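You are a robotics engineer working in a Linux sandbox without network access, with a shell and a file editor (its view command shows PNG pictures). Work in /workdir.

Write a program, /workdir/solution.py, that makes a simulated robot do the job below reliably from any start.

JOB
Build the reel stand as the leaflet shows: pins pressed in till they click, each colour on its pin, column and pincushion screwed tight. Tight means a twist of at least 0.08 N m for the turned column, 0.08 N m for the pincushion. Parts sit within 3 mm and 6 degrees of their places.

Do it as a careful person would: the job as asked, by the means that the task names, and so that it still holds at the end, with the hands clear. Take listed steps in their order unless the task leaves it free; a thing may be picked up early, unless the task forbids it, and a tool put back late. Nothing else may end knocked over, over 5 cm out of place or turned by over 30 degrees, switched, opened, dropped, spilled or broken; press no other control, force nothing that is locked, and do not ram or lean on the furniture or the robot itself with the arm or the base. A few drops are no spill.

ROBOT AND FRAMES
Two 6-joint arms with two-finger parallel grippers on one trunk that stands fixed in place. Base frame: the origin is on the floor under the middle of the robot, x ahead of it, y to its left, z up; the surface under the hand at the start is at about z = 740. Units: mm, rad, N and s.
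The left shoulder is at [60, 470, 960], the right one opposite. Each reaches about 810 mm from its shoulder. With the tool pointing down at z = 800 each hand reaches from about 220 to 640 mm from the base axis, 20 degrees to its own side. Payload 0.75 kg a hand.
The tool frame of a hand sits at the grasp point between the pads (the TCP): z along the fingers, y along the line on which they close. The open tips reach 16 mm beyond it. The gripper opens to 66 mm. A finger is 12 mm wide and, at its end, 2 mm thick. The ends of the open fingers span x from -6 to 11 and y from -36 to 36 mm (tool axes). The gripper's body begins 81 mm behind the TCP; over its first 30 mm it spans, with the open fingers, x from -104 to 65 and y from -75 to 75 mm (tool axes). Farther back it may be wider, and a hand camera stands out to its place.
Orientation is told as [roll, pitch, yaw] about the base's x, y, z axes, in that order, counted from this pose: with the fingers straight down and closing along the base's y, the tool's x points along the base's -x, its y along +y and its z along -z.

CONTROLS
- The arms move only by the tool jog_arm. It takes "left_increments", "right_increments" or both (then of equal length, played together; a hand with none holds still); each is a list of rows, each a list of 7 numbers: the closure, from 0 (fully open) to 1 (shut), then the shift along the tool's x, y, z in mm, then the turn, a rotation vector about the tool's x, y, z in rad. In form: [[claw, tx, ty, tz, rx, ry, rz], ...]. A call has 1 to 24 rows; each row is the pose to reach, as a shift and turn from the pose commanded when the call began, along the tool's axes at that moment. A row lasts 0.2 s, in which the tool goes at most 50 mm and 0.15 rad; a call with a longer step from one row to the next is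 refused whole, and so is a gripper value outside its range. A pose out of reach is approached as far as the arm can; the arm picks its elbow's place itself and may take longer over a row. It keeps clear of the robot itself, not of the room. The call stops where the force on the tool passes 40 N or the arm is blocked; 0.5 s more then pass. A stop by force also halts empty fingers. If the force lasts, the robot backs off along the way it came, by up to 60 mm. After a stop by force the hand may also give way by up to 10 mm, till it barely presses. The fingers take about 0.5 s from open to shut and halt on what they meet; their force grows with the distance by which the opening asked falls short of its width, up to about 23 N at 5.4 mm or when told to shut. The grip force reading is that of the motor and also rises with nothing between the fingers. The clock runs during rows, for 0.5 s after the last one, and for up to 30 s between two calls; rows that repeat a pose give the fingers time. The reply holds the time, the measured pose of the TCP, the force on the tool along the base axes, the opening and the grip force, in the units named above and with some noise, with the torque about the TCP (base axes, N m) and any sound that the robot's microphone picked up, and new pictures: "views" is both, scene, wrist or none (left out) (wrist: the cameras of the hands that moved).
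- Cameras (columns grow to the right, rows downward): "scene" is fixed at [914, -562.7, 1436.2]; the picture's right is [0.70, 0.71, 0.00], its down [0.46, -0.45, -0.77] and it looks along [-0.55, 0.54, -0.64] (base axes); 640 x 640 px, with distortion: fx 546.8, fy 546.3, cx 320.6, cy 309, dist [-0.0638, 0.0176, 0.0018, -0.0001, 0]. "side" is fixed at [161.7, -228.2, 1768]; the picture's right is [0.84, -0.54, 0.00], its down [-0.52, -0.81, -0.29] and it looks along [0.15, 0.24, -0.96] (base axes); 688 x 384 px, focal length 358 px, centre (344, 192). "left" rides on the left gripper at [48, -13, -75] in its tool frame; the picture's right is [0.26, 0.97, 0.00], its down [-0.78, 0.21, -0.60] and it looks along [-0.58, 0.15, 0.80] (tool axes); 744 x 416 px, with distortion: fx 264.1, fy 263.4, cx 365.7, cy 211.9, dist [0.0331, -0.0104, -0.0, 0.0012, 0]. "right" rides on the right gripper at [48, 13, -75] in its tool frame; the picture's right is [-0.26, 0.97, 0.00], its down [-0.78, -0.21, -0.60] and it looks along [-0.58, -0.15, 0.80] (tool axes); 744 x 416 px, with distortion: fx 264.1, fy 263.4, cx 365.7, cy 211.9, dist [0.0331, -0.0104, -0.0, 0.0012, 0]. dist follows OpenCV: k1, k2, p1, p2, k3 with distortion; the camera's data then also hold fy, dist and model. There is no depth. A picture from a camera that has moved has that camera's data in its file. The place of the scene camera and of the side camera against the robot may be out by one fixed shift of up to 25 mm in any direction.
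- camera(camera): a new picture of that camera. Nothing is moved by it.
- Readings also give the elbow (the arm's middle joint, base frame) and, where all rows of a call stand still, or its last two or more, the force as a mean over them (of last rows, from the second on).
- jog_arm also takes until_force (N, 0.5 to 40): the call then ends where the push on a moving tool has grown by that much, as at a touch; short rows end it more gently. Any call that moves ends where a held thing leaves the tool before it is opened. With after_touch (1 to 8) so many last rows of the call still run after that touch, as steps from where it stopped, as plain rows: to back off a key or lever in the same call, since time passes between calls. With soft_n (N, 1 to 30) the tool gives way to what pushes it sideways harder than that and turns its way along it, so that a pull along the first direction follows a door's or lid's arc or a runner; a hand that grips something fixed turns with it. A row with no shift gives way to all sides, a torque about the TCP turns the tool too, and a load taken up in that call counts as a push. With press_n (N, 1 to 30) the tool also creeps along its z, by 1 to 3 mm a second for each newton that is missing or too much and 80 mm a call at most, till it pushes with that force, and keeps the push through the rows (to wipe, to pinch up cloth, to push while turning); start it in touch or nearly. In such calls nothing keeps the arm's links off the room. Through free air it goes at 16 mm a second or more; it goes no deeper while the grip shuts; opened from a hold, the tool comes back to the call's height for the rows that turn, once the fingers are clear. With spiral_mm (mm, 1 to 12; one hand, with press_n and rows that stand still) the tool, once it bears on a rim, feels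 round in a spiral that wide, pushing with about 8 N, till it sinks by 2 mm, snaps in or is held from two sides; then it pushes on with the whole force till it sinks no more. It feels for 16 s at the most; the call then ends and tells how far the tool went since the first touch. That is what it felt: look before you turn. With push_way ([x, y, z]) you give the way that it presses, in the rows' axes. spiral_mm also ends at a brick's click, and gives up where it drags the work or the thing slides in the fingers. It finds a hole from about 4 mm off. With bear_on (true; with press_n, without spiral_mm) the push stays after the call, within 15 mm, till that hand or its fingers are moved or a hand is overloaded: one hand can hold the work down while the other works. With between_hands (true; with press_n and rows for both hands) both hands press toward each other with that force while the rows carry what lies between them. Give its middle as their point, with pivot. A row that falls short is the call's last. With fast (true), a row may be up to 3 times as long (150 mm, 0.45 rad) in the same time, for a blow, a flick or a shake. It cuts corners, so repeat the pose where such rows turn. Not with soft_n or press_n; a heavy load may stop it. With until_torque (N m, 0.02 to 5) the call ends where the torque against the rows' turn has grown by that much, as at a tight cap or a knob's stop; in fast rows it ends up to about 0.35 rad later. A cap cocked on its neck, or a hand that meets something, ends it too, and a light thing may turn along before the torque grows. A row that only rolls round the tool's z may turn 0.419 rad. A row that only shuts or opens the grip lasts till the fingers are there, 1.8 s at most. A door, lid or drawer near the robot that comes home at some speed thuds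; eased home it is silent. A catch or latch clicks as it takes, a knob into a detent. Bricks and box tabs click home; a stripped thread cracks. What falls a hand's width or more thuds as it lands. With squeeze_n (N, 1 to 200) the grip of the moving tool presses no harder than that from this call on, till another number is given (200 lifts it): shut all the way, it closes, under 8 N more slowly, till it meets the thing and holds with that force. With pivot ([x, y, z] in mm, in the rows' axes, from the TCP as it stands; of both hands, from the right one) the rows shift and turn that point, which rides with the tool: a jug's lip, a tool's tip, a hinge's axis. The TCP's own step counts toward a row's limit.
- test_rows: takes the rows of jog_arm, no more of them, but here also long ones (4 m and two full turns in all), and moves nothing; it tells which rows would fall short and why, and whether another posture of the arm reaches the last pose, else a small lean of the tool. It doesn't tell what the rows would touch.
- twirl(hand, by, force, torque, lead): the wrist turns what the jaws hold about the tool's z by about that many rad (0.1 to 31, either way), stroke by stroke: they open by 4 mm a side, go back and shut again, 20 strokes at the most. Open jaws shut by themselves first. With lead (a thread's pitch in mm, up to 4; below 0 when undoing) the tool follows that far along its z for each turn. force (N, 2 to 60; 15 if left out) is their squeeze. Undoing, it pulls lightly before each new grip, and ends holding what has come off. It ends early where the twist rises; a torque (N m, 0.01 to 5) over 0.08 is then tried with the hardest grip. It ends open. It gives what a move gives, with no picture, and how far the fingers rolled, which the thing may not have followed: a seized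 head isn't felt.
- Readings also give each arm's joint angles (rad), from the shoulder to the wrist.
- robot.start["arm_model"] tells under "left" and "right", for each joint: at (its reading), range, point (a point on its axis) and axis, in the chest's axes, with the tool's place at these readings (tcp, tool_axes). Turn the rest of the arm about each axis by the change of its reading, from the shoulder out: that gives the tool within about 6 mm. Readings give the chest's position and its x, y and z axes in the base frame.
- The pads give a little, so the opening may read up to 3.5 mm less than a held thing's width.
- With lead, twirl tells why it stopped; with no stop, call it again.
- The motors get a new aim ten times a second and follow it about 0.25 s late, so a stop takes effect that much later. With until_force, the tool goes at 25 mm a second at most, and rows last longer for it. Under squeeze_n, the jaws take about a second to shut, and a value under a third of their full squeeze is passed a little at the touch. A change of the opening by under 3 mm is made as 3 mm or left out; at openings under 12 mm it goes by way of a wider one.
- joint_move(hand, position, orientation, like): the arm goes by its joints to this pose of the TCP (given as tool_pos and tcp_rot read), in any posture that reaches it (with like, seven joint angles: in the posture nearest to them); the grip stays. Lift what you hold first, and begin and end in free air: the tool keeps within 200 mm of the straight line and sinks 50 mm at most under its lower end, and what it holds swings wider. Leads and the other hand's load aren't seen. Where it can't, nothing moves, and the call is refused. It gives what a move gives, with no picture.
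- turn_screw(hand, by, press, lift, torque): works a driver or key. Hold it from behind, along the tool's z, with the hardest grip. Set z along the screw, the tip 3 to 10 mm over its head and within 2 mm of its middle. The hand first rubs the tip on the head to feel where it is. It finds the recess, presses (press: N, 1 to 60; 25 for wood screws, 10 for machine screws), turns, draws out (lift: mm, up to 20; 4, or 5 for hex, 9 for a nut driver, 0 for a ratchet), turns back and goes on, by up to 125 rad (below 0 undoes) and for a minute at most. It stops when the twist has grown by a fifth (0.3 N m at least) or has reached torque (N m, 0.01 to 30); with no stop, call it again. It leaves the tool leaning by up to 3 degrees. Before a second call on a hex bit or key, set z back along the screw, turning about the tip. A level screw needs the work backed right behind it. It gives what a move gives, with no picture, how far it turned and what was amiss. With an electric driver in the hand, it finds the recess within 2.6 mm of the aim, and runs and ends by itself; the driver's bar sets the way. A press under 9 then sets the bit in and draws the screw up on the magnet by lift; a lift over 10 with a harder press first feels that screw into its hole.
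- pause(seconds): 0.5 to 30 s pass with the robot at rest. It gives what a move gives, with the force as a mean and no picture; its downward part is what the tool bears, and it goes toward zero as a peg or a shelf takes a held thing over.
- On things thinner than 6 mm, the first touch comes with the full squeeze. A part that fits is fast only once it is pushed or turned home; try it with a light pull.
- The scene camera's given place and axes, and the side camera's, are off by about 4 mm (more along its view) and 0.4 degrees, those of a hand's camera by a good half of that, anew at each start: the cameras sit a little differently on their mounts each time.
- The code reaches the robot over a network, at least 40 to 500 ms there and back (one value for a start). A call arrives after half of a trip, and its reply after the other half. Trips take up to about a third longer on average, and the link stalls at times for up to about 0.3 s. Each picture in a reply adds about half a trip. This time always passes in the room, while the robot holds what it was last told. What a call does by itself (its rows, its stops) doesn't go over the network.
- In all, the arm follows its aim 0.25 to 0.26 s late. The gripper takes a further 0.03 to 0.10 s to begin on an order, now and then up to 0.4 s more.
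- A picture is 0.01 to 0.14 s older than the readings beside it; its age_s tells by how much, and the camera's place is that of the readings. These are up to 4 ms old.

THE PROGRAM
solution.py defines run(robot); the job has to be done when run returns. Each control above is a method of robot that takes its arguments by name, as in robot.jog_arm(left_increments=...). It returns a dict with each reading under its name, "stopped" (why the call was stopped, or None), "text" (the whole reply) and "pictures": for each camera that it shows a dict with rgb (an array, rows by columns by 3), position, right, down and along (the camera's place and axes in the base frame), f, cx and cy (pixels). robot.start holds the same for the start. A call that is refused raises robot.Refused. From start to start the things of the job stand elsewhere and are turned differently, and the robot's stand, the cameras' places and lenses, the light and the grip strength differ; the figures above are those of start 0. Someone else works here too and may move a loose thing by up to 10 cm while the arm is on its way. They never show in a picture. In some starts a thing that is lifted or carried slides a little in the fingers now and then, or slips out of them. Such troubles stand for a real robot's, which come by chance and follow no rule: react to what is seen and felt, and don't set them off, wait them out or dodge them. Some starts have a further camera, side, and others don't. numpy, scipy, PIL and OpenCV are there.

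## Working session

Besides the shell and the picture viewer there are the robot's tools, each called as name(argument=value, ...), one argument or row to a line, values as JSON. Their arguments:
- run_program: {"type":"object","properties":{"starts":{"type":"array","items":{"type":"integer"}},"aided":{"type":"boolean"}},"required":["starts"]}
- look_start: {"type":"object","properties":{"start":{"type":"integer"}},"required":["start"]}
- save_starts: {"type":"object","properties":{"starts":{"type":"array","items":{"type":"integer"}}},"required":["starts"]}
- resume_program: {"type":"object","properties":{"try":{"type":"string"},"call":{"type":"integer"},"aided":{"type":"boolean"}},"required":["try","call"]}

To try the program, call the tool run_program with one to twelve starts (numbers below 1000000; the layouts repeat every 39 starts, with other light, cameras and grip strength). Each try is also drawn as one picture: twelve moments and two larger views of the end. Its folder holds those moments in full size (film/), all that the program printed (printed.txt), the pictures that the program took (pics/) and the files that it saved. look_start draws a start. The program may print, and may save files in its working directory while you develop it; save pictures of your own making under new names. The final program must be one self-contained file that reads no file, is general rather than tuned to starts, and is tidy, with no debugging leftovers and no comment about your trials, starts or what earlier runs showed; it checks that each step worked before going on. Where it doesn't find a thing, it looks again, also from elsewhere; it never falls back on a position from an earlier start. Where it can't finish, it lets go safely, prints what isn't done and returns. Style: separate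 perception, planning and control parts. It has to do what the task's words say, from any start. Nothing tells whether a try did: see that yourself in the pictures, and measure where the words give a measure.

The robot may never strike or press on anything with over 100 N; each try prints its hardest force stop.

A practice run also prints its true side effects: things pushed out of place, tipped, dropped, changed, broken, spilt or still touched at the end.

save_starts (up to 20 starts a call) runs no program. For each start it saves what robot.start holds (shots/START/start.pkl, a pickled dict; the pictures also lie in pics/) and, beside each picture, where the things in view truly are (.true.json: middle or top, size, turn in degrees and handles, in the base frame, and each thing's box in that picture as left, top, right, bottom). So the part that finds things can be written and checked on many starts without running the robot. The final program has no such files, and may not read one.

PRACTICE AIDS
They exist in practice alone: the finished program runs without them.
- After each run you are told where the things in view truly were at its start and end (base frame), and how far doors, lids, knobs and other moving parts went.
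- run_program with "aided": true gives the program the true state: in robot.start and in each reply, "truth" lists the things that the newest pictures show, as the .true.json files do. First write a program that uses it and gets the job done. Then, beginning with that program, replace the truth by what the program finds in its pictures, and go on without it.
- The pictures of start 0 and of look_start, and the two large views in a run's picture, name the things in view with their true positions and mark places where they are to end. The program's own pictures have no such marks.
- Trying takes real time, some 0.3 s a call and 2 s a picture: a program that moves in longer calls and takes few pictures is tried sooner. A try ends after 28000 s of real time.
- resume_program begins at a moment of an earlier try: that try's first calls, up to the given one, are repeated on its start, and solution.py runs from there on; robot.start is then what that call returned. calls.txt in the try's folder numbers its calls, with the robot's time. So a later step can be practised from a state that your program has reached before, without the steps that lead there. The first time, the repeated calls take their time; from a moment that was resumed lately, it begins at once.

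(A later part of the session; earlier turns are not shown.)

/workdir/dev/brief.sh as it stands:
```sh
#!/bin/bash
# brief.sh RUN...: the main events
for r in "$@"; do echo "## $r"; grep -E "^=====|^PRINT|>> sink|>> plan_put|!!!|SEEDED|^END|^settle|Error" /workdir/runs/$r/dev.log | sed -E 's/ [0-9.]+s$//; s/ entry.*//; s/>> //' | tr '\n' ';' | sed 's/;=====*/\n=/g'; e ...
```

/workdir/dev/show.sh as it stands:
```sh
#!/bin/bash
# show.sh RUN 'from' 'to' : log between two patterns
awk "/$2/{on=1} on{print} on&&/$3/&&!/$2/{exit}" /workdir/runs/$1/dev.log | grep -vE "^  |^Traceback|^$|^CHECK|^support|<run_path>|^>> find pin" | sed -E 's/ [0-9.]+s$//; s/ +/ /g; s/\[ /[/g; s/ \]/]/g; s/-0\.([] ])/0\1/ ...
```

```bash
cd /workdir; dev/brief.sh 021_start197 | cut -c1-700; dev/show.sh 021_start197 '========== upper tier' '========== purple reel' | head -150
```

```text
## 021_start197
========== finding the stand t0 cpu0
= finding the parts t4 cpu1
= pin for the blue reel t38 cpu40;plan_put cost 0.2 pitch 20 arc 0;sink pin 3 miss[ 0.1  -0.04  0.72];#35 jog_arm !!! None snap
= pin for the green reel t118 cpu49;plan_put cost 0.6 pitch 35 arc 0;sink pin 2 miss[0.41 0.28 1.06];#62 jog_arm !!! None snap
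= pin for the yellow reel t180 cpu56;plan_put cost 0.5 pitch 30 arc 0;sink pin 1 miss[ 0.08  0.5  -0.12];plan_put cost 0.7 pitch 35 arc 0;sink pin 1 miss[ 1.04  0.89 10.17];sink pin 1 miss[-0.63 -0.13  1.65];#114 jog_arm !!! None snap
= pin for the red reel t304 cpu67;plan_put cost 2.0 pitch 45 arc 0;sink pin 4 miss[-0.27 -0.8   9.18];sink pin 4 miss[-0.12  0.2   0.71];#150 jog_arm !!! None snap
= column t388 cpu74;settle column 0.63;plan_put cost 0.8 pitch 5 arc 240;sink column miss[-0.26 -0.59  3.6 ]
= blue reel t621 cpu86;settle blue reel -0.44;PRINT blue reel: the blue reel is not where it was
= blue reel t636 cpu88;settle blue reel 0.77;plan_put cost 0.4 pitch 30 arc 0;#256 jog_arm !!! None pop;sink blue reel miss[-0.66  1.13 44.65];#257 jog_arm !!! None snap
= green reel t689 cpu94;settle green reel 0.81;plan_put cost 0.2 pitch 25 arc 0;sink green reel miss[-0.3   0.1  44.59]
= yellow reel t723 cpu98;settle yellow reel 0.84;plan_put cost 0.0 pitch 5 arc 0;sink yellow reel miss[-0.36 -1.17 45.43]
= red reel t753 cpu102;settle red reel 0.77;plan_put cost 0.1 pitch 19 arc 0;sink red reel miss[-1.6  -0.77 45.71]
= check of the large reels t786 cpu106
= upper tier t804 cpu107;settle upper tier 0.59;plan_put cost 0.0 pitch 5 arc 0;sink upper tier miss[ 0.82 -0.36 -0.04]
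= turn of the bare tier t854 cpu113;PRINT turn of the bare tier: the upper tier does not stay at its turn
= turn of the bare tier t915 cpu125
= orange reel t950 cpu132;settle orange reel 0.85;plan_put cost 0.0 pitch 1 arc 0;sink orange reel miss[-0.04 -0.47 17.8 ]
= purple reel t987 cpu138;settle purple reel 0.78;plan_put cost 0.0 pitch 6 arc 0;sink purple reel miss[ 0.79 -0.42 17.53];#393 jog_arm !!! None thud;PRINT purple reel: the purple reel is not where it was
= purple reel t1022 cpu145;settle purple reel 0.69;plan_put cost 2.0 pitch 66 arc 0;sink purple reel miss[ 0.63 -0.99 16.58];PRINT purple reel: the purple reel is not where it was
= purple reel t1083 cpu154;settle purple reel 0.72;plan_put cost 2.1 pitch 65 arc 0;sink purple reel miss[-0.53 -1.21 17.53];#440 jog_arm !!! None thud;PRINT purple reel: the purple reel is not where it was
= purple reel t1149 cpu164;settle purple reel 0.62;plan_put cost 2.3 pitch 66 arc 0;sink purple reel miss[ 0.28  0.04 17.5 ];PRINT purple reel: the purple reel has not gone down
= purple reel t1216 cpu174;PRINT purple reel: the purple reel is not where it was
= purple reel t1231 cpu177;settle purple reel -0.44;PRINT purple reel: the purple reel is not where it was
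= purple reel t1253 cpu182;PRINT purple reel: the purple reel is nowhere to be seen
= purple reel t1338 cpu191;PRINT purple reel: the purple reel is nowhere to be seen
= taking the hands away t1405 cpu199;PRINT Not done: purple reel, pink reel, thimble, turn of the loaded tier, pincushion, check of the whole;END cpu 199.220618145 t 1414.9;
========== upper tier t804 cpu107
>> plan upper tier cost 2.1 right pitch 5 to [-0.3 -1.15 92.3]
#306 t813 travel r err[0.9 0.7 0.2] F[4 -1 -1] open36.5
#306 see r q0.86 n455 tool[-1.2 -1. -0.8] base[0.1 -0.8]
settle upper tier 0.59
#306 see r q0.77 n652 tool[0 0 -0.1] base[0.2 -0.6] | upper tier q0.56 n200 d[0 0 -0.1] [0 0 0] z0.2 err[0.1 -0.2 0] tilt 0/0 yaw 76/-14
#307 t816 approach r err[0.6 0.1 0.6] F[-1 0 1] open36.5
#307 see r q0.65 n476 tool[-0.4 0.1 -0.1] base[0.4 -0.6] | upper tier q0.49 n207 d[0 0.1 0.2] [0 -0.1 0] z0.4 err[0.2 -0.1 0.2] tilt 0/0 yaw 76/-14
#308 see r q0.61 n390 tool[0 0 0] base[0.6 -0.6] | upper tier q0.42 n175 d[-0.1 0 0] [0.1 0.2 0] z0.4 err[-0.3 -0.2 0.2] tilt 0/0 yaw 76/-14
#309 t820 pick r err[-1.5 0.4 -1.1] F[0 0 -3] open20.9
#310 t822 pick r err[-2.7 1.6 -1.8] F[1 -1 -2] open20.9
#310 see r q0.87 n379 tool[0.3 -0.2 -0.1] base[0.3 -0.5] | held err[0.2 0.3 0.3] tilt 1/1 yaw 76/-14
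>> plan_put cost 0.0 pitch 5 arc 0
#311 t827 travel r err[-0.7 0.5 -0.8] F[-2 -2 0] open20.9
#311 see r q0.99 n174 tool[1.5 -0.1 1.2] base[-0.7 -0.7] | held err[0.2 0.8 0.4] tilt 0/0 yaw 0/-90
#312 t830 approach r err[-0.6 1.3 -0.9] F[0 1 1] open20.9
#312 see r q0.99 n173 tool[-0.3 -0.3 -0.6] base[-0.6 -0.8] | held err[-0.5 0.3 0.5] tilt 0/1 yaw -0/-90
#313 t832 approach r err[-0.3 0 0.2] F[1 1 1] open20.9
>> line_up miss[-0.32 -0.03 50.1] offset[0 0]
#314 t834 sink r err[-0.5 0 0.7] F[1 0 2] open20.9
#315 t835 sink r err[-0.3 0.1 0] F[2 1 1] open20.9
#316 t837 sink r err[-0.4 0.1 -0.6] F[1 0 0] open20.9
#317 t839 sink r err[-0.1 0.1 0.2] F[0 0 1] open20.9
#318 t841 sink r err[-0.1 -0.2 1.4] F[0 0 1] open20.9
#319 t843 sink r err[0 -0.3 1.] F[1 0 2] open20.9
#320 t845 sink r err[0.2 -0.1 0.2] F[0 -1 1] open20.9
#321 t847 sink r err[0.4 -0.3 0.3] F[0 1 2] open20.9
#322 t848 sink r err[0.8 -0.3 1.2] F[0 2 4] open20.9
#323 t850 sink r err[0.9 -0.2 4.1] F[-1 -1 8] open20.9
>> sink upper tier miss[0.82 -0.36 -0.04] entry 46.9
#325 t854 withdraw r err[-1.1 -1.5 -1.7] F[-1 0 -2] open36.0
#325 see r q0.74 n466 tool[0 0.1 0.2] base[-0.3 -0.7] | tier-0.0 w 0/-90
#325 see r q0.73 n454 tool[0.1 0 0] base[-0.3 -0.6] | upper tier q0.53 n181 d[0 0 0] [0 0 2.] z92.3 err[-0.2 0.3 0.1] tilt 0/0 yaw -180/-90 | tier179.9 180/-90
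========== turn of the bare tier t854 cpu113
#326 t859 travel r err[-0.4 0.7 -0.2] F[6 5 0] open36.0
#326 see r q0.66 n409 tool[0.1 -0.4 -0.3] base[-0.4 -0.5] | tier-179.8 180/-90
#327 t862 approach r err[0.1 0.6 0.1] F[0 0 2] open36.0
#327 see r q0.49 n368 tool[-0.3 0.1 0] base[-0.3 -0.6] | tier-179.4 180/-90
#328 see r q0.51 n338 tool[0.2 0 0.1] base[-0.1 -0.5] | tier-178.2 178/-82
#329 t866 square_tier r err[-0.6 -0.6 0] F[-4 -3 1] open19.4
#331 t870 withdraw r err[-1.7 -1. -3.1] F[0 0 -2] open36.5
#331 see r q0.71 n549 tool[0.3 -0.3 -0.1] base[-0.2 -0.5] | tier-149.0 149/-54
#332 t874 travel r err[-0.9 0.3 -1.5] F[2 1 -1] open36.5
#332 see r q0.71 n391 tool[0.3 0.1 0.3] base[-0.2 -0.6] | tier-143.8 144/-54
#333 t877 approach r err[-0.5 0.3 0.1] F[0 0 2] open36.5
#333 see r q0.60 n386 tool[-0.1 0.1 -0.3] base[-0.2 -0.7] | tier-143.2 143/-54
#334 see r q0.59 n352 tool[-0.1 -0.1 -0.1] base[0 -0.7] | tier-143.0 143/-54
#335 t881 square_tier r err[-0.6 0.3 0] F[-4 -1 1] open20.9
#337 t885 withdraw r err[-1.7 -1.3 -3.7] F[0 0 -3] open36.0
#337 see r q0.81 n567 tool[0.1 0 0.2] base[-0.2 -0.4] | tier-114.7 115/-25
#338 t889 travel r err[-1. -0.6 -0.7] F[-1 0 -1] open36.0
#338 see r q0.68 n478 tool[0 0.1 -0.1] base[-0.2 -0.5] | tier-115.0 115/-25
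#339 t892 approach r err[-0.6 1.1 0.2] F[0 0 2] open36.0
#339 see r q0.61 n373 tool[-0.1 0.1 -0.1] base[-0.1 -0.7] | tier-114.9 115/-25
#340 see r q0.50 n377 tool[0 0.1 0] base[-0.1 -0.7] | tier-121.1 121/-31
#341 t896 square_tier r err[-0.5 0.3 0.1] F[-2 -1 2] open19.7
#343 t900 withdraw r err[-0.9 -1.6 -2.8] F[1 2 -2] open36.5
#343 see r q0.77 n567 tool[0 -0.1 0.3] base[-0.2 -0.4] | tier-92.6 -93/-2
#344 t904 travel r err[-0.8 0.7 -1.5] F[3 2 -1] open36.5
#344 see r q0.71 n499 tool[0.1 0.2 0.2] base[-0.2 -0.5] | tier-92.8 -93/-2
#345 t907 approach r err[-0.7 1.8 0.8] F[1 0 1] open36.5
#345 see r q0.64 n414 tool[-0.1 -0.3 -0.5] base[-0.1 -0.5] | tier-92.7 -93/-2
#346 see r q0.59 n423 tool[-0.2 0.2 0.1] base[0 -0.6] | tier-94.7 -95/-5
#347 t911 square_tier r err[-1.1 0 0] F[-4 -1 2] open20.9
#349 t915 withdraw r err[-1.9 -1.9 -4.] F[0 0 -2] open36.0
#349 see r q0.75 n644 tool[0.2 0.2 -0.2] base[-0.3 -0.2] | tier-66.7 -67/23
PRINT turn of the bare tier: the upper tier does not stay at its turn
========== turn of the bare tier t915 cpu125
#351 t919 retreat r err[-1.1 -1.3 -3.2] F[0 0 -2] open36.0
#353 t924 travel r err[0 -0.4 0] F[0 -2 1] open36.0
#353 see r q0.67 n450 tool[-0.2 0.2 0.4] base[-0.4 -0.7] | tier-66.8 -67/23
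#354 t927 approach r err[0.2 0.3 1.2] F[0 0 1] open36.0
#354 see r q0.57 n391 tool[-0.3 -0.1 -0.2] base[-0.2 -0.7] | tier-66.7 -67/23
#355 see r q0.58 n377 tool[0 -0.1 0] base[0 -0.7] | tier-66.7 -67/32
#356 t932 square_tier r err[0 0.7 0] F[-2 -2 2] open19.4
#358 t935 withdraw r err[-2. -0.9 -4.5] F[1 0 -1] open36.5
#358 see r q0.66 n461 tool[0.4 -0.2 0.2] base[-0.2 -0.6] | tier-29.7 -30/60
#359 t939 travel r err[-0.8 -1.3 -1.5] F[-4 -3 -1] open36.5
#359 see r q0.69 n516 tool[-0.3 0.3 -0.1] base[0.1 -0.5] | tier-29.8 -30/60
#360 t942 approach r err[0 0.3 0.7] F[0 0 1] open36.5
#360 see r q0.56 n355 tool[0.2 0 0] base[0.3 -0.4] | tier-30.2 -30/60
#361 see r q0.60 n417 tool[0.1 0.1 0] base[0.5 -0.5] | tier-30.1 -30/60
#362 t947 square_tier r err[-0.3 0.5 0.2] F[-5 -3 1] open20.9
#364 t950 withdraw r err[-1.5 -1.1 -3.2] F[0 0 -2] open36.0
#364 see r q0.71 n517 tool[0.4 -0.2 -0.1] base[-0.1 -0.5] | tier-1.2 w -1/89
========== orange reel t950 cpu132
>> plan orange reel cost 2.1 right pitch -0 to [25.23 -27.13 97.04]
#365 t956 travel r err[1.5 0.1 -0.1] F[2 2 0] open36.0
#365 see r q0.97 n425 tool[-0.8 1. 1.1] base[0.3 -0.8] | tier-1.2 w -1/89
settle orange reel 0.85
#365 see r q0.97 n536 tool[0 0 0.2] base[0.4 -0.9] | orange reel q0.99 n110 d[0.1 0 -0.1] [0 0 0] z-0.3 err[0.2 0.1 -0.4] tilt 0/0 yaw -0/169 | tier-1.2 w -2/89
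#366 t959 approach r err[1.4 0.9 1.] F[-1 0 2] open36.0
#366 see r q0.89 n385 tool[-0.7 0.5 0.2] base[0.2 -1.] | orange reel q0.86 n149 d[-0.1 0.1 -0.2] [0.1 0.1 0.1] z-0.5 err[0.2 0.2 -0.5] tilt 0/0 yaw 0/169 | tier-1.2 w -1/89
#367 t961 approach r err[-0.9 0.5 0] F[-1 -1 2] open36.0
#367 see r q0.89 n359 tool[0.3 -0.1 -0.2] base[0.1 -0.9] | orange reel q0.88 n147 d[-0.1 0.1 0] [0 0.2 0.6] z-0.5 err[0.1 0.3 -0.5] tilt 0/0 yaw 1/169 | tier-1.2 w -1/89
#368 see r q0.91 n332 tool[-0.1 0.2 -0.1] base[-0.1 -1.] | orange reel q0.85 n111 d[0.6 0.7 0] [-0.1 0 0] z-0.5 err[-0.1 0.8 -0.5] tilt 0/0 yaw 0/168 | tier-1.2 w -1/89
#369 t964 pick r err[-0.6 -0.9 -1.8] F[1 0 -3] open21.4
#370 t966 pick r err[-2.1 -1.6 -2.8] F[-1 0 -2] open21.4
#370 see r q0.97 n354 tool[0.6 -0.2 0.2] base[0.1 -0.8] | held err[0.3 0.9 -1.] tilt 1/0 yaw 0/168 | tier-1.2 w -1/89
>> plan_put cost 0.0 pitch 1 arc 0
#371 t971 travel r err[-0.5 -1.3 -0.2] F[-2 -2 1] open21.4
#371 see r q0.77 n290 tool[-0.6 -0.8 -1.9] base[-0.4 -0.3] | held err[0.2 0.3 -1.4] tilt 0/0 yaw -47/122 | tier-1.1 w -1/89
#372 t974 approach r err[0.4 0.6 0.8] F[1 1 1] open21.4
#372 see r q0.75 n272 tool[-0.1 0.1 0.1] base[-0.4 -0.3] | held err[0.4 -0.1 -0.5] tilt 0/1 yaw -47/121 | tier-1.3 w -1/89
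#373 t977 approach r err[-0.9 0.1 -0.1] F[1 1 1] open21.4
#374 t979 approach r err[0.6 0 -0.4] F[0 0 2] open21.4
>> line_up miss[0.71 -0.01 23.21] offset[0 0]
#375 t980 sink r err[-0.1 -0.4 -0.5] F[1 1 2] open21.4
#376 t982 sink r err[-0.6 -0.7 -0.1] F[1 1 2] open21.4
>> sink orange reel miss[-0.04 -0.47 17.8] entry 20.6
#379 t987 withdraw r err[-0.7 -0.6 -1.8] F[3 2 -2] open36.2
#379 see r q0.77 n452 tool[0.1 -0.2 -0.1] base[-0.5 -0.2] | tier-1.5 w -1/88
#379 see r q0.78 n453 tool[0 0 0] base[-0.5 -0.2] | orange reel q0.75 n103 d[-0.1 0.1 0] [0 0 -0.1] z97.0 err[-0.3 0.2 -1.] tilt 0/0 yaw -47/121 | tier-1.6 w -1/88
========== purple reel t987 cpu138
```

View /workdir/runs/021_start197/film.png

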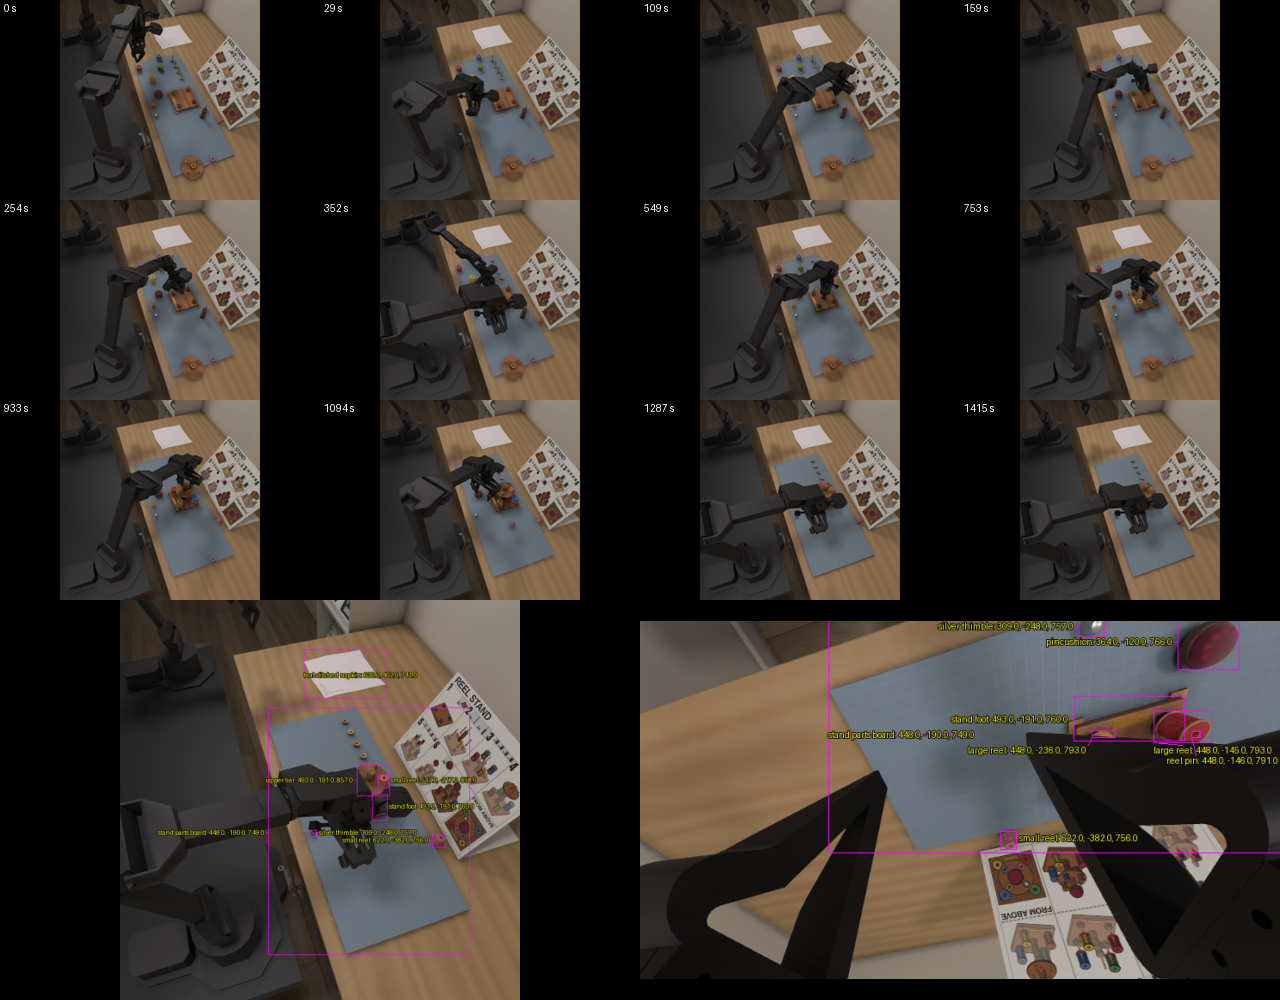

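```bash
cd /workdir; for s in 199 216 233 200 212 221 202 203 215 207 198; do echo "## $s"; dev/show.sh 021_start$s '>> sink upper tier' '========== orange reel' | grep -E "see|=====|PRINT" | sed -E 's/tool\[[^]]*\] base\[[^]]*\]//' | sed -E 's/upper tier q.*yaw/yaw/' | tr '\n' ';' | cut -c1-1100; echo; done
```

```text
## 199
#412 see r q0.76 n543  | tier4.6 w 5/-85;#412 see r q0.76 n544  | yaw 5/-85 | tier4.7 w 5/-85;========== turn of the bare tier t1062 cpu120;#414 see r q0.76 n598  | tier4.7 w 5/-85;#415 see r q0.69 n475  | tier4.3 w 4/-85;#416 see r q0.70 n457  | tier10.2 10/-79;#419 see r q0.75 n546  | tier1.1 w 1/-89;========== orange reel t1082 cpu123;

## 216
#310 see r q0.73 n404  | tier4.6 w 4/-85;#310 see r q0.73 n404  | yaw 5/-85 | tier4.9 w 5/-85;========== turn of the bare tier t923 cpu113;#311 see r q0.75 n460  | tier5.0 w 5/-85;#312 see r q0.57 n379  | tier5.2 w 5/-85;#313 see r q0.56 n355  | tier7.3 w 7/-80;#316 see r q0.73 n392  | tier3.3 w 3/-87;#317 see r q0.75 n443  | tier3.6 w 3/-87;#318 see r q0.57 n375  | tier3.9 w 3/-87;#319 see r q0.55 n348  | tier5.9 w 5/-80;#322 see r q0.70 n384  | tier4.1 w 4/-86;#323 see r q0.73 n437  | tier4.5 w 4/-86;#324 see r q0.58 n382  | tier4.8 w 4/-86;#325 see r q0.56 n352  | tier6.7 w 6/-80;#328 see r q0.72 n392  | tier3.6 w 3/-86;#329 see r q0.73 n432  | tier3.9 w 4/-86;#330 see r q0.59 n377  | tier4.1 w 4/-86;#331 see r q0.55 n350  | tier6.6 w 6/-80;#334 see r q0.71 n387  | tier3.6 w 3/-86;PRINT turn of the bare tier: the upper tier does not stay at its turn;========== turn of the bare tier t992 cpu125;#338 see r q0.84 n615  | tier3.8 w 4/-86;#339 see r q0.79 n538  | tier3.6 w 3/-86;#340 see r q0.72 n506  | tier13.0 13/-77;#343 see r q0.83 n585  | tier0.1 -0/-90;========== orange reel t101

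## 233
#375 see r q0.69 n511  | tier0.3 w 0/-90;#375 see r q0.69 n510  | yaw 0/-90 | tier0.3 w 0/-90;========== turn of the bare tier t956 cpu125;========== orange reel t956 cpu125;

## 200
#425 see r q0.69 n400  | tier4.5 w 4/-85;#425 see r q0.69 n399  | yaw 5/-85 | tier4.8 w 5/-85;========== turn of the bare tier t1083 cpu124;#426 see r q0.73 n417  | tier4.6 w 4/-85;#427 see r q0.55 n366  | tier4.7 w 4/-85;#428 see r q0.52 n314  | tier8.7 w 8/-81;#431 see r q0.70 n385  | tier0.9 w 0/-89;========== orange reel t1098 cpu126;

## 212
#386 see r q0.97 n103  | held err[-0.6 0.7 -0.6] tilt 1/1 yaw -0/-85;#387 see r q0.97 n105  | held err[0.2 0.1 0.1] tilt 0/0 yaw 0/-84;#395 see r q0.97 n116  | held err[0 0.3 -0.2] tilt 1/1 yaw -0/-85;#396 see r q0.97 n113  | held err[0.1 0.3 4.6] tilt 0/0 yaw 0/-83;#400 see r q0.98 n119  | held err[-0.5 0.7 0.2] tilt 1/1 yaw 0/-82;#401 see r q0.97 n122  | held err[0 0.3 0] tilt 0/0 yaw 0/-82;#416 see r q0.76 n611  | tier7.6 w 8/-83;#416 see r q0.85 n616  | yaw 8/-83 | tier7.7 w 8/-83;========== turn of the bare tier t1029 cpu119;#417 see r q0.77 n452  | tier7.6 w 7/-83;#418 see r q0.60 n383  | tier7.8 w 7/-83;#419 see r q0.56 n339  | tier7.9 w 8/-82;#422 see r q0.71 n388  | tier4.4 w 4/-85;#423 see r q0.78 n430  | tier4.5 w 4/-85;#424 see r q0.58 n366  | tier4.9 w 4/-85;#425 see r q0.56 n331  | tier5.5 w 5/-85;#428 see r q0.73 n386  | tier4.5 w 4/-86;#429 see r q0.75 n419  | tier4.7 w 4/-86;#430 see r q0.57 n365  | tier4.8 w 4/-86;#431 see r q0.55 n328  | tier5.6 w 5/-85;#434 see r q0.72 n384  | tier4.6 w 4/-85;#435 see r q0.78 n442  | tier4.9 w 5/-85;#436 see r q0.57 n356  | tier5.

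## 221
#409 see r q0.74 n485  | tier6.8 w 6/-83;#409 see r q0.75 n484  | yaw 7/-83 | tier7.1 w 7/-83;========== turn of the bare tier t1077 cpu113;#410 see r q0.72 n479  | tier7.0 w 7/-83;#411 see r q0.68 n401  | tier6.8 w 6/-83;#412 see r q0.63 n394  | tier6.7 w 6/-83;#413 see r q0.61 n366  | tier10.8 10/-79;#416 see r q0.74 n486  | tier1.2 w 1/-89;========== orange reel t1096 cpu116;

## 202
#334 see r q0.72 n478  | tier0.6 w 0/-90;#334 see r q0.72 n477  | yaw 0/-90 | tier0.6 w 0/-90;========== turn of the bare tier t931 cpu109;========== orange reel t931 cpu109;

## 203
#321 see r q0.78 n560  | tier4.5 w 4/-86;#321 see r q0.78 n559  | yaw 5/-86 | tier4.7 w 5/-86;========== turn of the bare tier t827 cpu102;#323 see l q0.69 n530  | tier4.8 w 4/-86;#324 see l q0.63 n446  | tier4.7 w 4/-86;#325 see l q0.60 n441  | tier4.8 w 5/-86;#326 see l q0.60 n445  | tier4.7 w 4/-86;#329 see l q0.69 n511  | tier0.1 -0/-90;========== orange reel t853 cpu105;

## 215
#339 see r q0.93 n135  | held err[0.7 -0.2 0.5] tilt 1/1 yaw -0/-98;#340 see r q0.91 n138  | held err[-0.1 0.4 0] tilt 0/0 yaw 0/-98;#345 see r q0.94 n133  | held err[0.7 -0.3 -0.2] tilt 1/1 yaw 0/-98;#346 see r q0.90 n133  | held err[0 0.1 -0.3] tilt 0/0 yaw -0/-98;#360 see r q0.78 n577  | tier-7.4 -7/-98;#360 see r q0.78 n580  | yaw -8/-98 | tier-7.6 -8/-98;========== turn of the bare tier t1088 cpu125;#361 see r q0.75 n525  | tier-7.8 -8/-98;#362 see r q0.66 n429  | tier-7.6 -8/-98;#363 see r q0.65 n436  | tier-7.4 -8/-98;#366 see r q0.76 n590  | tier-0.4 -1/-90;========== orange reel t1109 cpu128;

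## 207
#344 see r q0.99 n140  | held err[-0.6 0.5 0.2] tilt 1/1 yaw 0/-82;#345 see r q1.00 n152  | held err[-0.6 0.4 0.1] tilt 0/0 yaw -0/-82;#357 see r q0.64 n474  | tier7.7 w 8/-82;#357 see r q0.73 n470  | yaw 8/-82 | tier7.8 w 8/-82;========== turn of the bare tier t987 cpu114;#358 see r q0.76 n563  | tier7.7 w 8/-82;#359 see r q0.71 n446  | tier7.7 w 8/-82;#360 see r q0.67 n445  | tier6.9 w 7/-83;#363 see r q0.74 n535  | tier0.5 w 1/-89;========== orange reel t1005 cpu117;

## 198
#369 see r q0.72 n421  | tier3.6 w 4/-86;#369 see r q0.72 n420  | yaw 4/-86 | tier4.0 w 4/-86;========== turn of the bare tier t970 cpu126;#370 see r q0.74 n461  | tier4.0 w 4/-86;#371 see r q0.62 n403  | tier3.6 w 4/-86;#372 see r q0.58 n363  | tier6.9 w 7/-79;#375 see r q0.73 n448  | tier4.2 w 4/-85;#376 see r q0.75 n463  | tier4.5 w 4/-85;#377 see r q0.61 n403  | tier4.4 w 4/-85;#378 see r q0.59 n360  | tier7.6 w 8/-78;#381 see r q0.73 n447  | tier4.1 w 4/-86;#382 see r q0.75 n459  | tier4.3 w 4/-86;#383 see r q0.63 n394  | tier4.0 w 4/-86;#384 see r q0.57 n352  | tier7.9 w 8/-78;#387 see r q0.74 n444  | tier4.6 w 5/-85;#388 see r q0.75 n468  | tier4.7 w 5/-85;#389 see r q0.60 n384  | tier4.8 w 5/-85;#390 see r q0.57 n356  | tier8.0 w 8/-77;#393 see r q0.74 n441  | tier4.5 w 4/-85;PRINT turn of the bare tier: the upper tier does not stay at its turn;========== turn of the bare tier t1029 cpu137;#397 see r q0.82 n624  | tier4.8 w 5/-85;#398 see r q0.75 n570  | tier4.8 w 5/-85;#399 see r q0.76 n536  | tier5.6 w 6/-84;#402 see r q0.82 n671  | tier6.3 w 7/-83;#403 see r q0.82 n620  | 
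```

```bash
cd /workdir; sed -n 1,420p src/c_perception.py
```

```text
# =================================================================================== PERCEPTION

OPPONENTS = np.array([[.25, .35, .2], [1., -1., 0], [.5, .5, -1.]], np.float32).T
PROFILE_STEP, PROFILE_HALF = .5, 10     # profiles across an edge: pixels a sample, samples a side
COLOUR_CAP = .33                        # colours farther apart than this are simply different


def hue(rgb):
    """Colour features that change little with the light."""
    logs = np.log(np.maximum(rgb, 0) + 10)
    return np.stack([logs[..., 0] - logs[..., 1], logs[..., 2] - logs[..., 1], .22 * logs[..., 1]], -1)


def tones(rgb):
    return rgb @ OPPONENTS


def colour_gap(a, b):
    return np.minimum(norm(a - b), COLOUR_CAP)


def mirrored(rays, normals, place):
    """The colours of dull steel at this place: it shows the ceiling or the ground, and is tinted by the ground."""
    level = floor_at(place)
    ground = np.array(COLOURS['oak' if level > 0 else 'table' if level < 0 else 'mat'])
    skyward = .5 + .5 * np.tanh(2.5 * (rays[:, 2:] - 2 * (rays * normals).sum(1)[:, None] * normals[:, 2:]) + .2)
    return skyward * (105 + .5 * ground) + (1 - skyward) * (18 + .62 * ground)


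class Picture:
    """An undistorted picture with its camera's pose T; blind marks pixels that show nothing of use."""

    def __init__(self, shot):
        self.f, self.centre = shot['f'], np.array([shot['cx'], shot['cy']])
        self.size = np.array(shot['rgb'].shape[1::-1])
        ideal = np.array([[self.f, 0, shot['cx']], [0, self.f, shot['cy']], [0, 0, 1]])
        lens = ideal.copy()
        lens[1, 1] = shot.get('fy', self.f)
        u, v = cv2.initUndistortRectifyMap(lens, np.array(shot.get('dist', np.zeros(5)), float), None, ideal,
                                           tuple(self.size), cv2.CV_32FC1)
        self.rgb = cv2.remap(shot['rgb'].astype(np.float32), u, v, cv2.INTER_CUBIC, borderMode=cv2.BORDER_REPLICATE)
        self.blind = (u < 2) | (v < 2) | (u > self.size[0] - 3) | (v > self.size[1] - 3)
        axes = Rotation.from_matrix(np.c_[shot['right'], shot['down'], shot['along']]).as_matrix()
        self.T, self.smooth = pose(axes, shot['position']), self.blurred(.7)

    @property
    def eye(self):
        return self.T[:3, 3]

    def pixels(self, local):
        return local[..., :2] / np.maximum(local[..., 2:], 2) * self.f + self.centre

    def project(self, points):
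        return self.pixels(carry(inv(self.T), points))

    def rays(self, uv):
        return unit(np.concatenate([(uv - self.centre) / self.f, np.ones(uv.shape[:-1] + (1,))], -1)) @ self.T[:3, :3].T

    def shows(self, uv, border=3):
        inside = ((uv > border) & (uv < self.size - 1 - border)).all(-1)
        at = np.where(inside[..., None], uv, 0).round().astype(int)
        return inside & ~self.blind[at[..., 1], at[..., 0]]

    def sample(self, uv, image=None):
        uv = uv.astype(np.float32)
        return cv2.remap(self.rgb if image is None else image, uv[..., 0], uv[..., 1], cv2.INTER_LINEAR,
                         borderMode=cv2.BORDER_REPLICATE)

    def grid(self, step, low=(0, 0), high=None):
        high = self.size if high is None else high
        return np.dstack(np.meshgrid(np.arange(low[0], high[0], step), np.arange(low[1], high[1], step)))

    def render(self, bodies, uv):
        """Depth, index of the body and colour that the models give at these pixels."""
        shape, rays = uv.shape[:-1], self.rays(uv.reshape(-1, 2))
        depth, who = np.full(len(rays), np.inf), np.full(len(rays), -1)
        colour = np.tile(np.array(COLOURS['room'], float), (len(rays), 1))
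        for i, body in enumerate(bodies):
            R = body.T[:3, :3]
            eye = (self.eye - body.T[:3, 3]) @ R
            for solid in body.solids:
                to_centre = R @ (solid.centre - eye)
                beyond = to_centre @ to_centre - solid.radius ** 2
                k = np.flatnonzero(rays @ to_centre > (np.sqrt(beyond) if beyond > 0 else -np.inf))
                if len(k):
                    far, normal, paint = solid.cast(eye, rays[k] @ R)
                    nearer = far < depth[k]
                    k, normal, paint = k[nearer], normal[nearer] @ R.T, paint[nearer]
                    colour[k] = paint * (.62 + .38 * np.maximum(normal[:, 2:], -.3))
                    if (paint < 0).any():
                        colour[k] = np.where(paint < 0, mirrored(rays[k], normal, body.T[:3, 3]), colour[k])
                    depth[k], who[k] = far[nearer], i
        return depth.reshape(shape), who.reshape(shape), colour.reshape(shape + (3,))

    def open_to(self, points, bodies):
        """Which of the points the picture shows with none of the bodies well in front of them."""
        uv = self.project(points)
        return self.shows(uv) & (self.render(bodies, uv)[0] > norm(points - self.eye) - 25)

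    def balance(self, bodies):
        """Scales the colours so that the mat and the table come out as in the models."""
        uv = self.grid(9)
        depth, who, colour = self.render(bodies, uv)
        place = self.eye + self.rays(uv) * np.minimum(depth, 1e4)[..., None]
        floor = (who == 0) & self.shows(uv) & (place[..., 0] < 140) & (np.abs(place[..., 1]) < 440)
        mat = floor & (place[..., 2] > -1)
        use = mat if mat.sum() > 60 else floor
        if use.sum() > 20:
            self.rgb *= np.median(colour[use] / np.maximum(self.sample(uv)[use], 1), axis=0).astype(np.float32)
            self.smooth = self.blurred(.7)

    def outline(self, points, margin):
        """The pixels within margin of the points' convex outline."""
        mask = np.zeros(self.blind.shape, np.uint8)
        cv2.fillConvexPoly(mask, cv2.convexHull(self.project(points).round().astype(np.int32)), 1)
        return cv2.dilate(mask, cv2.getStructuringElement(cv2.MORPH_ELLIPSE, (2 * margin + 1,) * 2)) > 0

    def hide(self, fingers, load=None):
        """Makes the picture blind to the fingers, but not to the top of a slim load between them."""
        hidden = np.any([self.outline(carry(fingers.T, hull.corners), 4) for hull in fingers.solids], axis=0)
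        if load and load.slim:
            hidden &= ~self.outline(carry(load.T, load.skin[load.skin[:, 2] > load.height - 1]), 6)
        self.blind |= hidden

    def blurred(self, sigma):
        return tones(cv2.GaussianBlur(self.rgb, (0, 0), sigma))


class Edges:
    """Points on the edges that the wanted bodies should show, each with the colour profile across it."""

    def __init__(self, picture, bodies, wanted=None, pitch=5):
        found = [(np.zeros((0, 3)), np.zeros((0, 3)), np.zeros(0, int))]
        for i, body in enumerate(bodies):
            local = inv(picture.T) @ body.T
            for solid in body.solids if wanted is None or body in wanted else []:
                centre = carry(local, solid.centre)
                if (np.abs(centre[:2]) - 1.8 * solid.radius < .55 * centre[2] * picture.size / picture.f).all():
                    points, tangents = solid.edges(inv(local)[:3, 3], pitch / picture.f)
                    found.append((carry(local, points), tangents @ local[:3, :3].T, np.full(len(points), i)))
        points, tangents, who = (np.concatenate(column) for column in zip(*found))
        uv = picture.pixels(points)
        across = unit(tangents[:, :2] * points[:, 2:] - points[:, :2] * tangents[:, 2:])[:, ::-1] * [1, -1]
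        k = np.flatnonzero((points[:, 2] > 15) & picture.shows(uv, 6))
        depth, _, colour = picture.render(bodies, uv[k, None] + across[k, None] * np.array([[-.2], [.2]]))
        far = norm(points[k])
        k = k[(np.abs(depth.min(1) - far) < .012 * far + 1) & (norm(tones(colour[:, 0] - colour[:, 1])) > 10)]
        self.points, self.who, self.uv, self.across = points[k], who[k], uv[k], across[k]
        at = (np.arange(2 * PROFILE_HALF) - PROFILE_HALF + .5) * PROFILE_STEP
        between = (at[1:] + at[:-1]) / 2
        blur = np.exp(-.5 * ((between[:, None] - between) / 1.3) ** 2) * PROFILE_STEP / (1.3 * np.sqrt(2 * np.pi))
        colour = picture.render(bodies, self.uv[:, None] + self.across[:, None] * at[:, None])[2]
        self.profile = blur @ np.diff(tones(colour), axis=1)
        self.window = np.exp(-.5 * (between / 2.2) ** 2)

    def search(self, picture, reach):
        """Finds the places across each edge, within reach pixels, that look like its profile."""
        n = int(reach / PROFILE_STEP)
        at = (np.arange(2 * (PROFILE_HALF + n)) - PROFILE_HALF - n + .5) * PROFILE_STEP
        line, along = self.uv[:, None] + self.across[:, None] * at[:, None], self.across[:, None, ::-1] * [-1, 1]
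        seen = np.diff(sum(picture.sample(line + k * along, picture.smooth) for k in (-1.3, 0, 1.3)) / 3, axis=1)
        slide = np.lib.stride_tricks.sliding_window_view
        weighted = (self.profile * self.window[:, None]).astype(np.float32)
        cross = np.einsum('ndci,nic->nd', slide(seen, len(self.window), axis=1), weighted)
        expected = (weighted * self.profile).sum((1, 2))[:, None]
        present = slide((seen ** 2).sum(2), len(self.window), axis=1) @ self.window
        score = cross / np.sqrt(expected * (present + .02 * expected + 3) + 1e-9)
        score *= np.minimum(1, (6 * expected / np.maximum(present, 1e-6)) ** .25)
        a, b, c = score[:, :-2], score[:, 1:-1], score[:, 2:]
        peak = (b > a) & (b >= c) & (b > .45)
        fine = np.where(peak, .5 * (a - c) / np.minimum(a - 2 * b + c, -1e-6), 0)
        self.peak_at, self.peak = (np.arange(1 - n, n) + fine) * PROFILE_STEP, np.where(peak, (b - .45) / .55, 0)
        self.trust = np.clip(np.sqrt(expected[:, 0]) / 7, .15, 1)

    def match(self, offsets, width):
        """For each edge the best place near its offset, and how good it is."""
        merit = self.peak * np.exp(-.5 * ((self.peak_at - offsets[:, None]) / width) ** 2)
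        return self.peak_at[np.arange(len(merit)), merit.argmax(1)], merit.max(1)

    def jacobian(self, picture, origin):
        """How far each edge moves across itself for a twist about origin."""
        depth = self.points[:, 2:]
        rate = np.c_[self.across, -(self.across * self.points[:, :2]).sum(1) / depth[:, 0]] * picture.f / depth
        rate = rate @ picture.T[:3, :3].T
        return np.c_[rate, np.cross(carry(picture.T, self.points) - origin, rate)]


Fit = namedtuple('Fit', 'quality camera_cov covs counts qualities')


def fit(picture, bodies, camera_cov=None, free=None, riders=(), wanted=None, reaches=(8, 4, 2.5), holders=None):
    """Moves the camera and the free bodies (a dict of covariances) till the models' edges lie on the
    picture's. The riders move with the camera, and the bodies in the dict holders with their holders."""
    free, holders = free or {}, holders or {}
    covs = [np.eye(6) * 1e-12 if camera_cov is None else camera_cov] + list(free.values())
    blocks = [slice(6 * i, 6 * i + 6) for i in range(len(covs))]
    prior, moved = np.zeros((6 * len(covs),) * 2), np.zeros(6 * len(covs))
    for block, cov in zip(blocks, covs):
        prior[block, block] = inv(cov)
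    groups = [[leader] + [body for body in bodies if leader in (holders.get(body), holders.get(holders.get(body)))]
              for leader in free]
    for reach in reaches:
        edges = Edges(picture, bodies, wanted)
        if not len(edges.uv):
            return Fit(0., covs[0], free, dict.fromkeys(bodies, 0), dict.fromkeys(bodies, 0.))
        edges.search(picture, reach)
        of = {body: edges.who == i for i, body in enumerate(bodies)}
        standing = ~np.isin(edges.who, [bodies.index(body) for body in riders])
        J = np.hstack([-edges.jacobian(picture, picture.eye) * standing[:, None]] +
                      [edges.jacobian(picture, group[0].T[:3, 3]) * sum(of[body] for body in group)[:, None]
                       for group in groups])
        step = np.zeros(len(moved))
        for width in np.geomspace(reach, max(.9, reach / 5), 8):
            offsets, merit = edges.match(J @ step, width)
            weight = merit * edges.trust / max(1, width / 1.5) ** 2
            information = J.T @ (J * weight[:, None]) + prior
            step = np.linalg.solve(information, J.T @ (weight * offsets) - prior @ moved)
        moved += step
        for block, group in zip(blocks[1:], groups):
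            motion = nudge(group[0].T, step[block]) @ inv(group[0].T)
            for body in group:
                body.T = motion @ body.T
        before, picture.T = picture.T, nudge(picture.T, step[:6])
        for body in riders:
            body.T = picture.T @ inv(before) @ body.T
    good = np.clip((edges.match(J @ step, 1.2)[1] - .1) / .4, 0, 1) * edges.trust
    cov, counts = inv(information), {body: edges.trust[k].sum() for body, k in of.items()}
    return Fit(good.sum() / edges.trust.sum(), cov[:6, :6], {body: cov[b, b] for b, body in zip(blocks[1:], free)},
               counts, {body: good[k].sum() / max(counts[body], 1e-9) for body, k in of.items()})


def likely_camera_poses(picture, bodies, span, count=3):
    """Turns the camera about itself by up to span radians; gives the poses where the edges agree best."""
    edges = Edges(picture, bodies, pitch=9)
    jump = edges.profile.sum(1)
    k = norm(jump) > 15
    if k.sum() < 10:
        return [picture.T]
    points, across, jump, image = edges.points[k], edges.across[k], unit(jump[k]), picture.blurred(2.8)
    angles, turns, scores = np.arange(-span, span + 1e-6, 4 / picture.f), [], []
    for roll in np.linspace(-.6 * span, .6 * span, 9):
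        R = Rotation.from_rotvec([(a, b, roll) for a in angles for b in angles]).as_matrix()
        uv = picture.pixels(points @ R.transpose(0, 2, 1))
        seen = picture.sample(uv + 3 * across, image) - picture.sample(uv - 3 * across, image)
        agree = np.maximum((seen * jump).sum(2), 0) ** 2 / ((seen ** 2).sum(2) + 60)
        scores.append((agree * picture.shows(uv)).mean(1))
        turns.append(R)
    turns, scores, poses = np.concatenate(turns), np.concatenate(scores), []
    for _ in range(count):
        best = turns[scores.argmax()]
        poses.append(picture.T @ pose(best.T))
        scores[norm(turns[:, 2] - best[2]) < 12 / picture.f] = 0
    return poses


def orient(picture, bodies, camera_cov, span):
    """Finds a roughly known camera's pose from the bodies in its picture."""
    results = []
    for T in likely_camera_poses(picture, bodies, span):
        picture.T = T
        results.append((fit(picture, bodies, camera_cov, reaches=(14, 8, 4)).quality, picture.T))
    quality, picture.T = max(results, key=lambda result: result[0])
    return quality


def blueness(picture, points):
    """How blue the picture is at these points, and where it is bright enough to tell."""
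    uv = picture.project(points)
    rgb = picture.sample(uv, cv2.GaussianBlur(picture.rgb, (0, 0), 1))
    usable = picture.shows(uv) & (rgb.max(-1) > .45 * np.percentile(picture.rgb.max(2), 80))
    return np.log((rgb[..., 2] + 10) / (rgb[..., 0] + 10)), usable


def plane(xs, ys, z):
    return np.stack(np.broadcast_arrays(xs[:, None], ys, z), -1).astype(float)


def best_placing(votes, points, pattern, size):
    """The pose on the plane of points at which pattern(x, y) agrees best with the votes."""
    cell, results = points[1, 0, 0] - points[0, 0, 0], []
    window = plane(*(np.arange(-(half // cell), half // cell + 1) * cell for half in size), 0)
    for yaw in np.arange(-.26, .261, .02):
        x, y, _ = np.moveaxis(carry(spin(-yaw), window), -1, 0)
        score = cv2.filter2D(np.float32(votes), -1, pattern(x, y), borderType=cv2.BORDER_CONSTANT)
        results.append((score.max(), shift(*points.reshape(-1, 3)[score.argmax()]) @ spin(yaw)))
    return max(results, key=lambda result: result[0])[1]


def find_mat(picture):
    """The board frame in the robot's base frame, roughly, from the outline of the blue mat."""
    def mat(x, y):
        outside = np.maximum(np.maximum(MAT_X[0] - x, x - MAT_X[1]), np.abs(y) - MAT_Y[1])
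        return np.where((outside < 0) & (np.maximum(np.abs(x), np.abs(y)) > 70), 1., -1. * (outside < 35))

    points = plane(np.arange(0, 1000, 5), np.arange(-900, 900, 5), TABLE_TOP + MAT_THICKNESS)
    blue, usable = blueness(picture, points)
    votes = np.clip((blue - np.percentile(blue[usable], (10, 95)).mean()) / .15, -1, 1) * usable
    return best_placing(votes, points, mat, (280, 460))


def find_easel(pictures):
    """The easel's pose, from where the leaflet's white margin meets the table."""
    def foot(x, y):
        return np.sign(x) * (np.abs(x) < 14) * np.where(np.abs(y) < EASEL_HALF_WIDTH, 1., -1. * (x > 0))

    points, votes = plane(np.arange(MAT_X[1] + 6, 400, 3), np.arange(-500, 500, 3), -MAT_THICKNESS), 0
    for picture in pictures:
        blue, usable = blueness(picture, points)
        votes = votes + np.clip((blue + .1) / .12, -1, 1) * usable
    return shift(z=MAT_THICKNESS) @ best_placing(votes, points, foot, (75, EASEL_HALF_WIDTH + 30))


def find_board(picture, bodies):
    """The board frame in the robot's base frame and how well the bodies fit. Puts the fixed camera's
    picture into the board frame."""
    given = picture.T
    picture.T = inv(find_mat(picture)) @ given
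    orient(picture, bodies, spread(15, .02), .03)
    picture.balance(bodies)
    quality = fit(picture, bodies, spread(5, .01)).quality
    T = given @ inv(picture.T)
    return shift(*T[:2, 3], TABLE_TOP + MAT_THICKNESS) @ spin(np.arctan2(T[1, 0], T[0, 0])), quality


def measure_mount(picture, mount, opening):
    """The hand camera's pose in the frame of the fingers, from the fingers' outlines."""
    grey, share = cv2.GaussianBlur(picture.rgb.mean(2), (0, 0), .7), np.linspace(0, 1, 16)[:, None]
    lines = np.array([(a + share * (b - a) + (0, opening / 2, 0)) * (1, side, 1)
                      for side in (1, -1) for a, b in FINGER_LINES])
    cores = np.repeat([(4, side * (opening / 2 + 2), -10) for side in (1, -1)], 3, axis=0)
    prior, twist = inv(spread(2.2, .002)), np.zeros(6)

    def project(twist, points):
        return picture.pixels(carry(inv(nudge(mount, twist)), points))

    for reach in (22, 14, 8, 5, 3, 2, 2):
        uv = project(twist, lines)
        outward = unit(uv[:, -1] - uv[:, 0])[:, ::-1] * [1, -1]
        outward *= np.sign(((uv.mean(1) - project(twist, cores)) * outward).sum(1))[:, None]
        outward, uv, at = np.repeat(outward, len(share), 0), uv.reshape(-1, 2), np.arange(-reach - 2, reach + 2.1, .5)
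        seen = picture.sample(uv[:, None] + outward[:, None] * at[:, None], grey)
        rise = seen[:, 4:-2] - seen[:, 2:-4]
        score = rise * (seen[:, :-6] < .55 * seen[:, 6:]) * (seen[:, :-6] < .45 * np.percentile(grey, 85))
        i, j = np.arange(len(uv)), np.clip(score.argmax(1), 1, rise.shape[1] - 2)
        a, b, c = rise[i, j - 1], rise[i, j], rise[i, j + 1]
        offset = at[3:-3][j] + .5 * np.clip(.5 * (a - c) / np.minimum(a - 2 * b + c, -1e-6), -1, 1)
        weight = (score[i, j] > 4) * picture.shows(uv, 5) / (1 + (3 * offset / reach) ** 2) ** 2
        weight *= np.repeat([1, 1, .3] * 2, len(share))
        J = np.array([((project(twist + 1e-4 * e, lines).reshape(-1, 2) - uv) * outward).sum(1) * 1e4
                      for e in np.eye(6)]).T
        twist = twist + np.linalg.solve(J.T @ (J * weight[:, None]) + prior, J.T @ (weight * offset) - prior @ twist)
    return nudge(mount, twist), weight.sum() / (4.6 * len(share))


class Calibration:
    """Where an arm's fingers truly are for its joint readings, learnt from its camera's pictures.

    A Kalman filter holds the joints' offsets (6), the shoulder's shift (3), a lasting twist of the
    tool (6) and a twist that holds only near the latest posture (6).
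    """
    LASTING = np.r_[[.02] * 3, [.06] * 3, 15, 15, 3, [1] * 3, [.002] * 3]
    LOCAL = np.r_[[.7] * 3, [.004] * 3]

    def __init__(self, shoulder, side):
        self.nominal_shoulder, self.mount, self.last = shoulder, camera_mount(side), None
        self.x, self.cov = np.zeros(21), np.diag(np.r_[self.LASTING, self.LOCAL] ** 2)

    @property
    def offsets(self):
        return self.x[:6]

    @property
    def shoulder(self):
        return shift(*self.x[6:9]) @ self.nominal_shoulder

    @property
    def tool_twist(self):
        return nudge(pose(), self.x[9:15] + self.x[15:])

    def tool(self, q):
        return self.shoulder @ forward(q + self.offsets)[0] @ self.tool_twist

    def joints(self, T):
        return inverse(inv(self.shoulder) @ T @ inv(self.tool_twist)) - self.offsets

    def jacobian(self, q, point):
        """The twist about point for each joint's turn."""
        _, axes, points = forward(q + self.offsets)
        axes = axes @ self.shoulder[:3, :3].T
        return np.c_[np.cross(axes, point - carry(self.shoulder, points)), axes].T

    def _camera(self, q):
        tool = self.tool(q)
        camera, R = tool @ self.mount, tool[:3, :3]
        by_tool = np.block([[R, skew(tool[:3, 3] - camera[:3, 3]) @ R], [np.zeros((3, 3)), R]])
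        return camera, np.hstack([self.jacobian(q, camera[:3, 3]), np.eye(6, 3), by_tool, by_tool])

    def predict(self, q):
        """The camera's pose and its covariance."""
        kept = np.ones(21)
        kept[15:] = 0 if self.last is None else .9 * np.exp(-norm(q - self.last) / .6)
        self.x, self.last = self.x * kept, q
        self.cov = self.cov * np.outer(kept, kept) + np.diag(np.r_[self.LASTING ** 2 * 1e-5,
                                                                   self.LOCAL ** 2 * (1 - kept[15:] ** 2)])
        camera, H = self._camera(q)
        return camera, H @ self.cov @ H.T

    def correct(self, q, camera, camera_cov):
        """Takes in the camera's pose as fitted under the predicted covariance."""
        start = self.x
        for _ in range(3):
            expected, H = self._camera(q)
            S = H @ self.cov @ H.T
            gain = np.linalg.solve(S, H @ self.cov).T
            self.x = start + gain @ (twist_between(expected, camera) + H @ (self.x - start))
        self.cov = self.cov - .95 * gain @ (S - camera_cov) @ gain.T


def likeness(picture, others, part, slack=0.):
    """How much better the picture is explained with the part than without: in pixels, and as a share
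```

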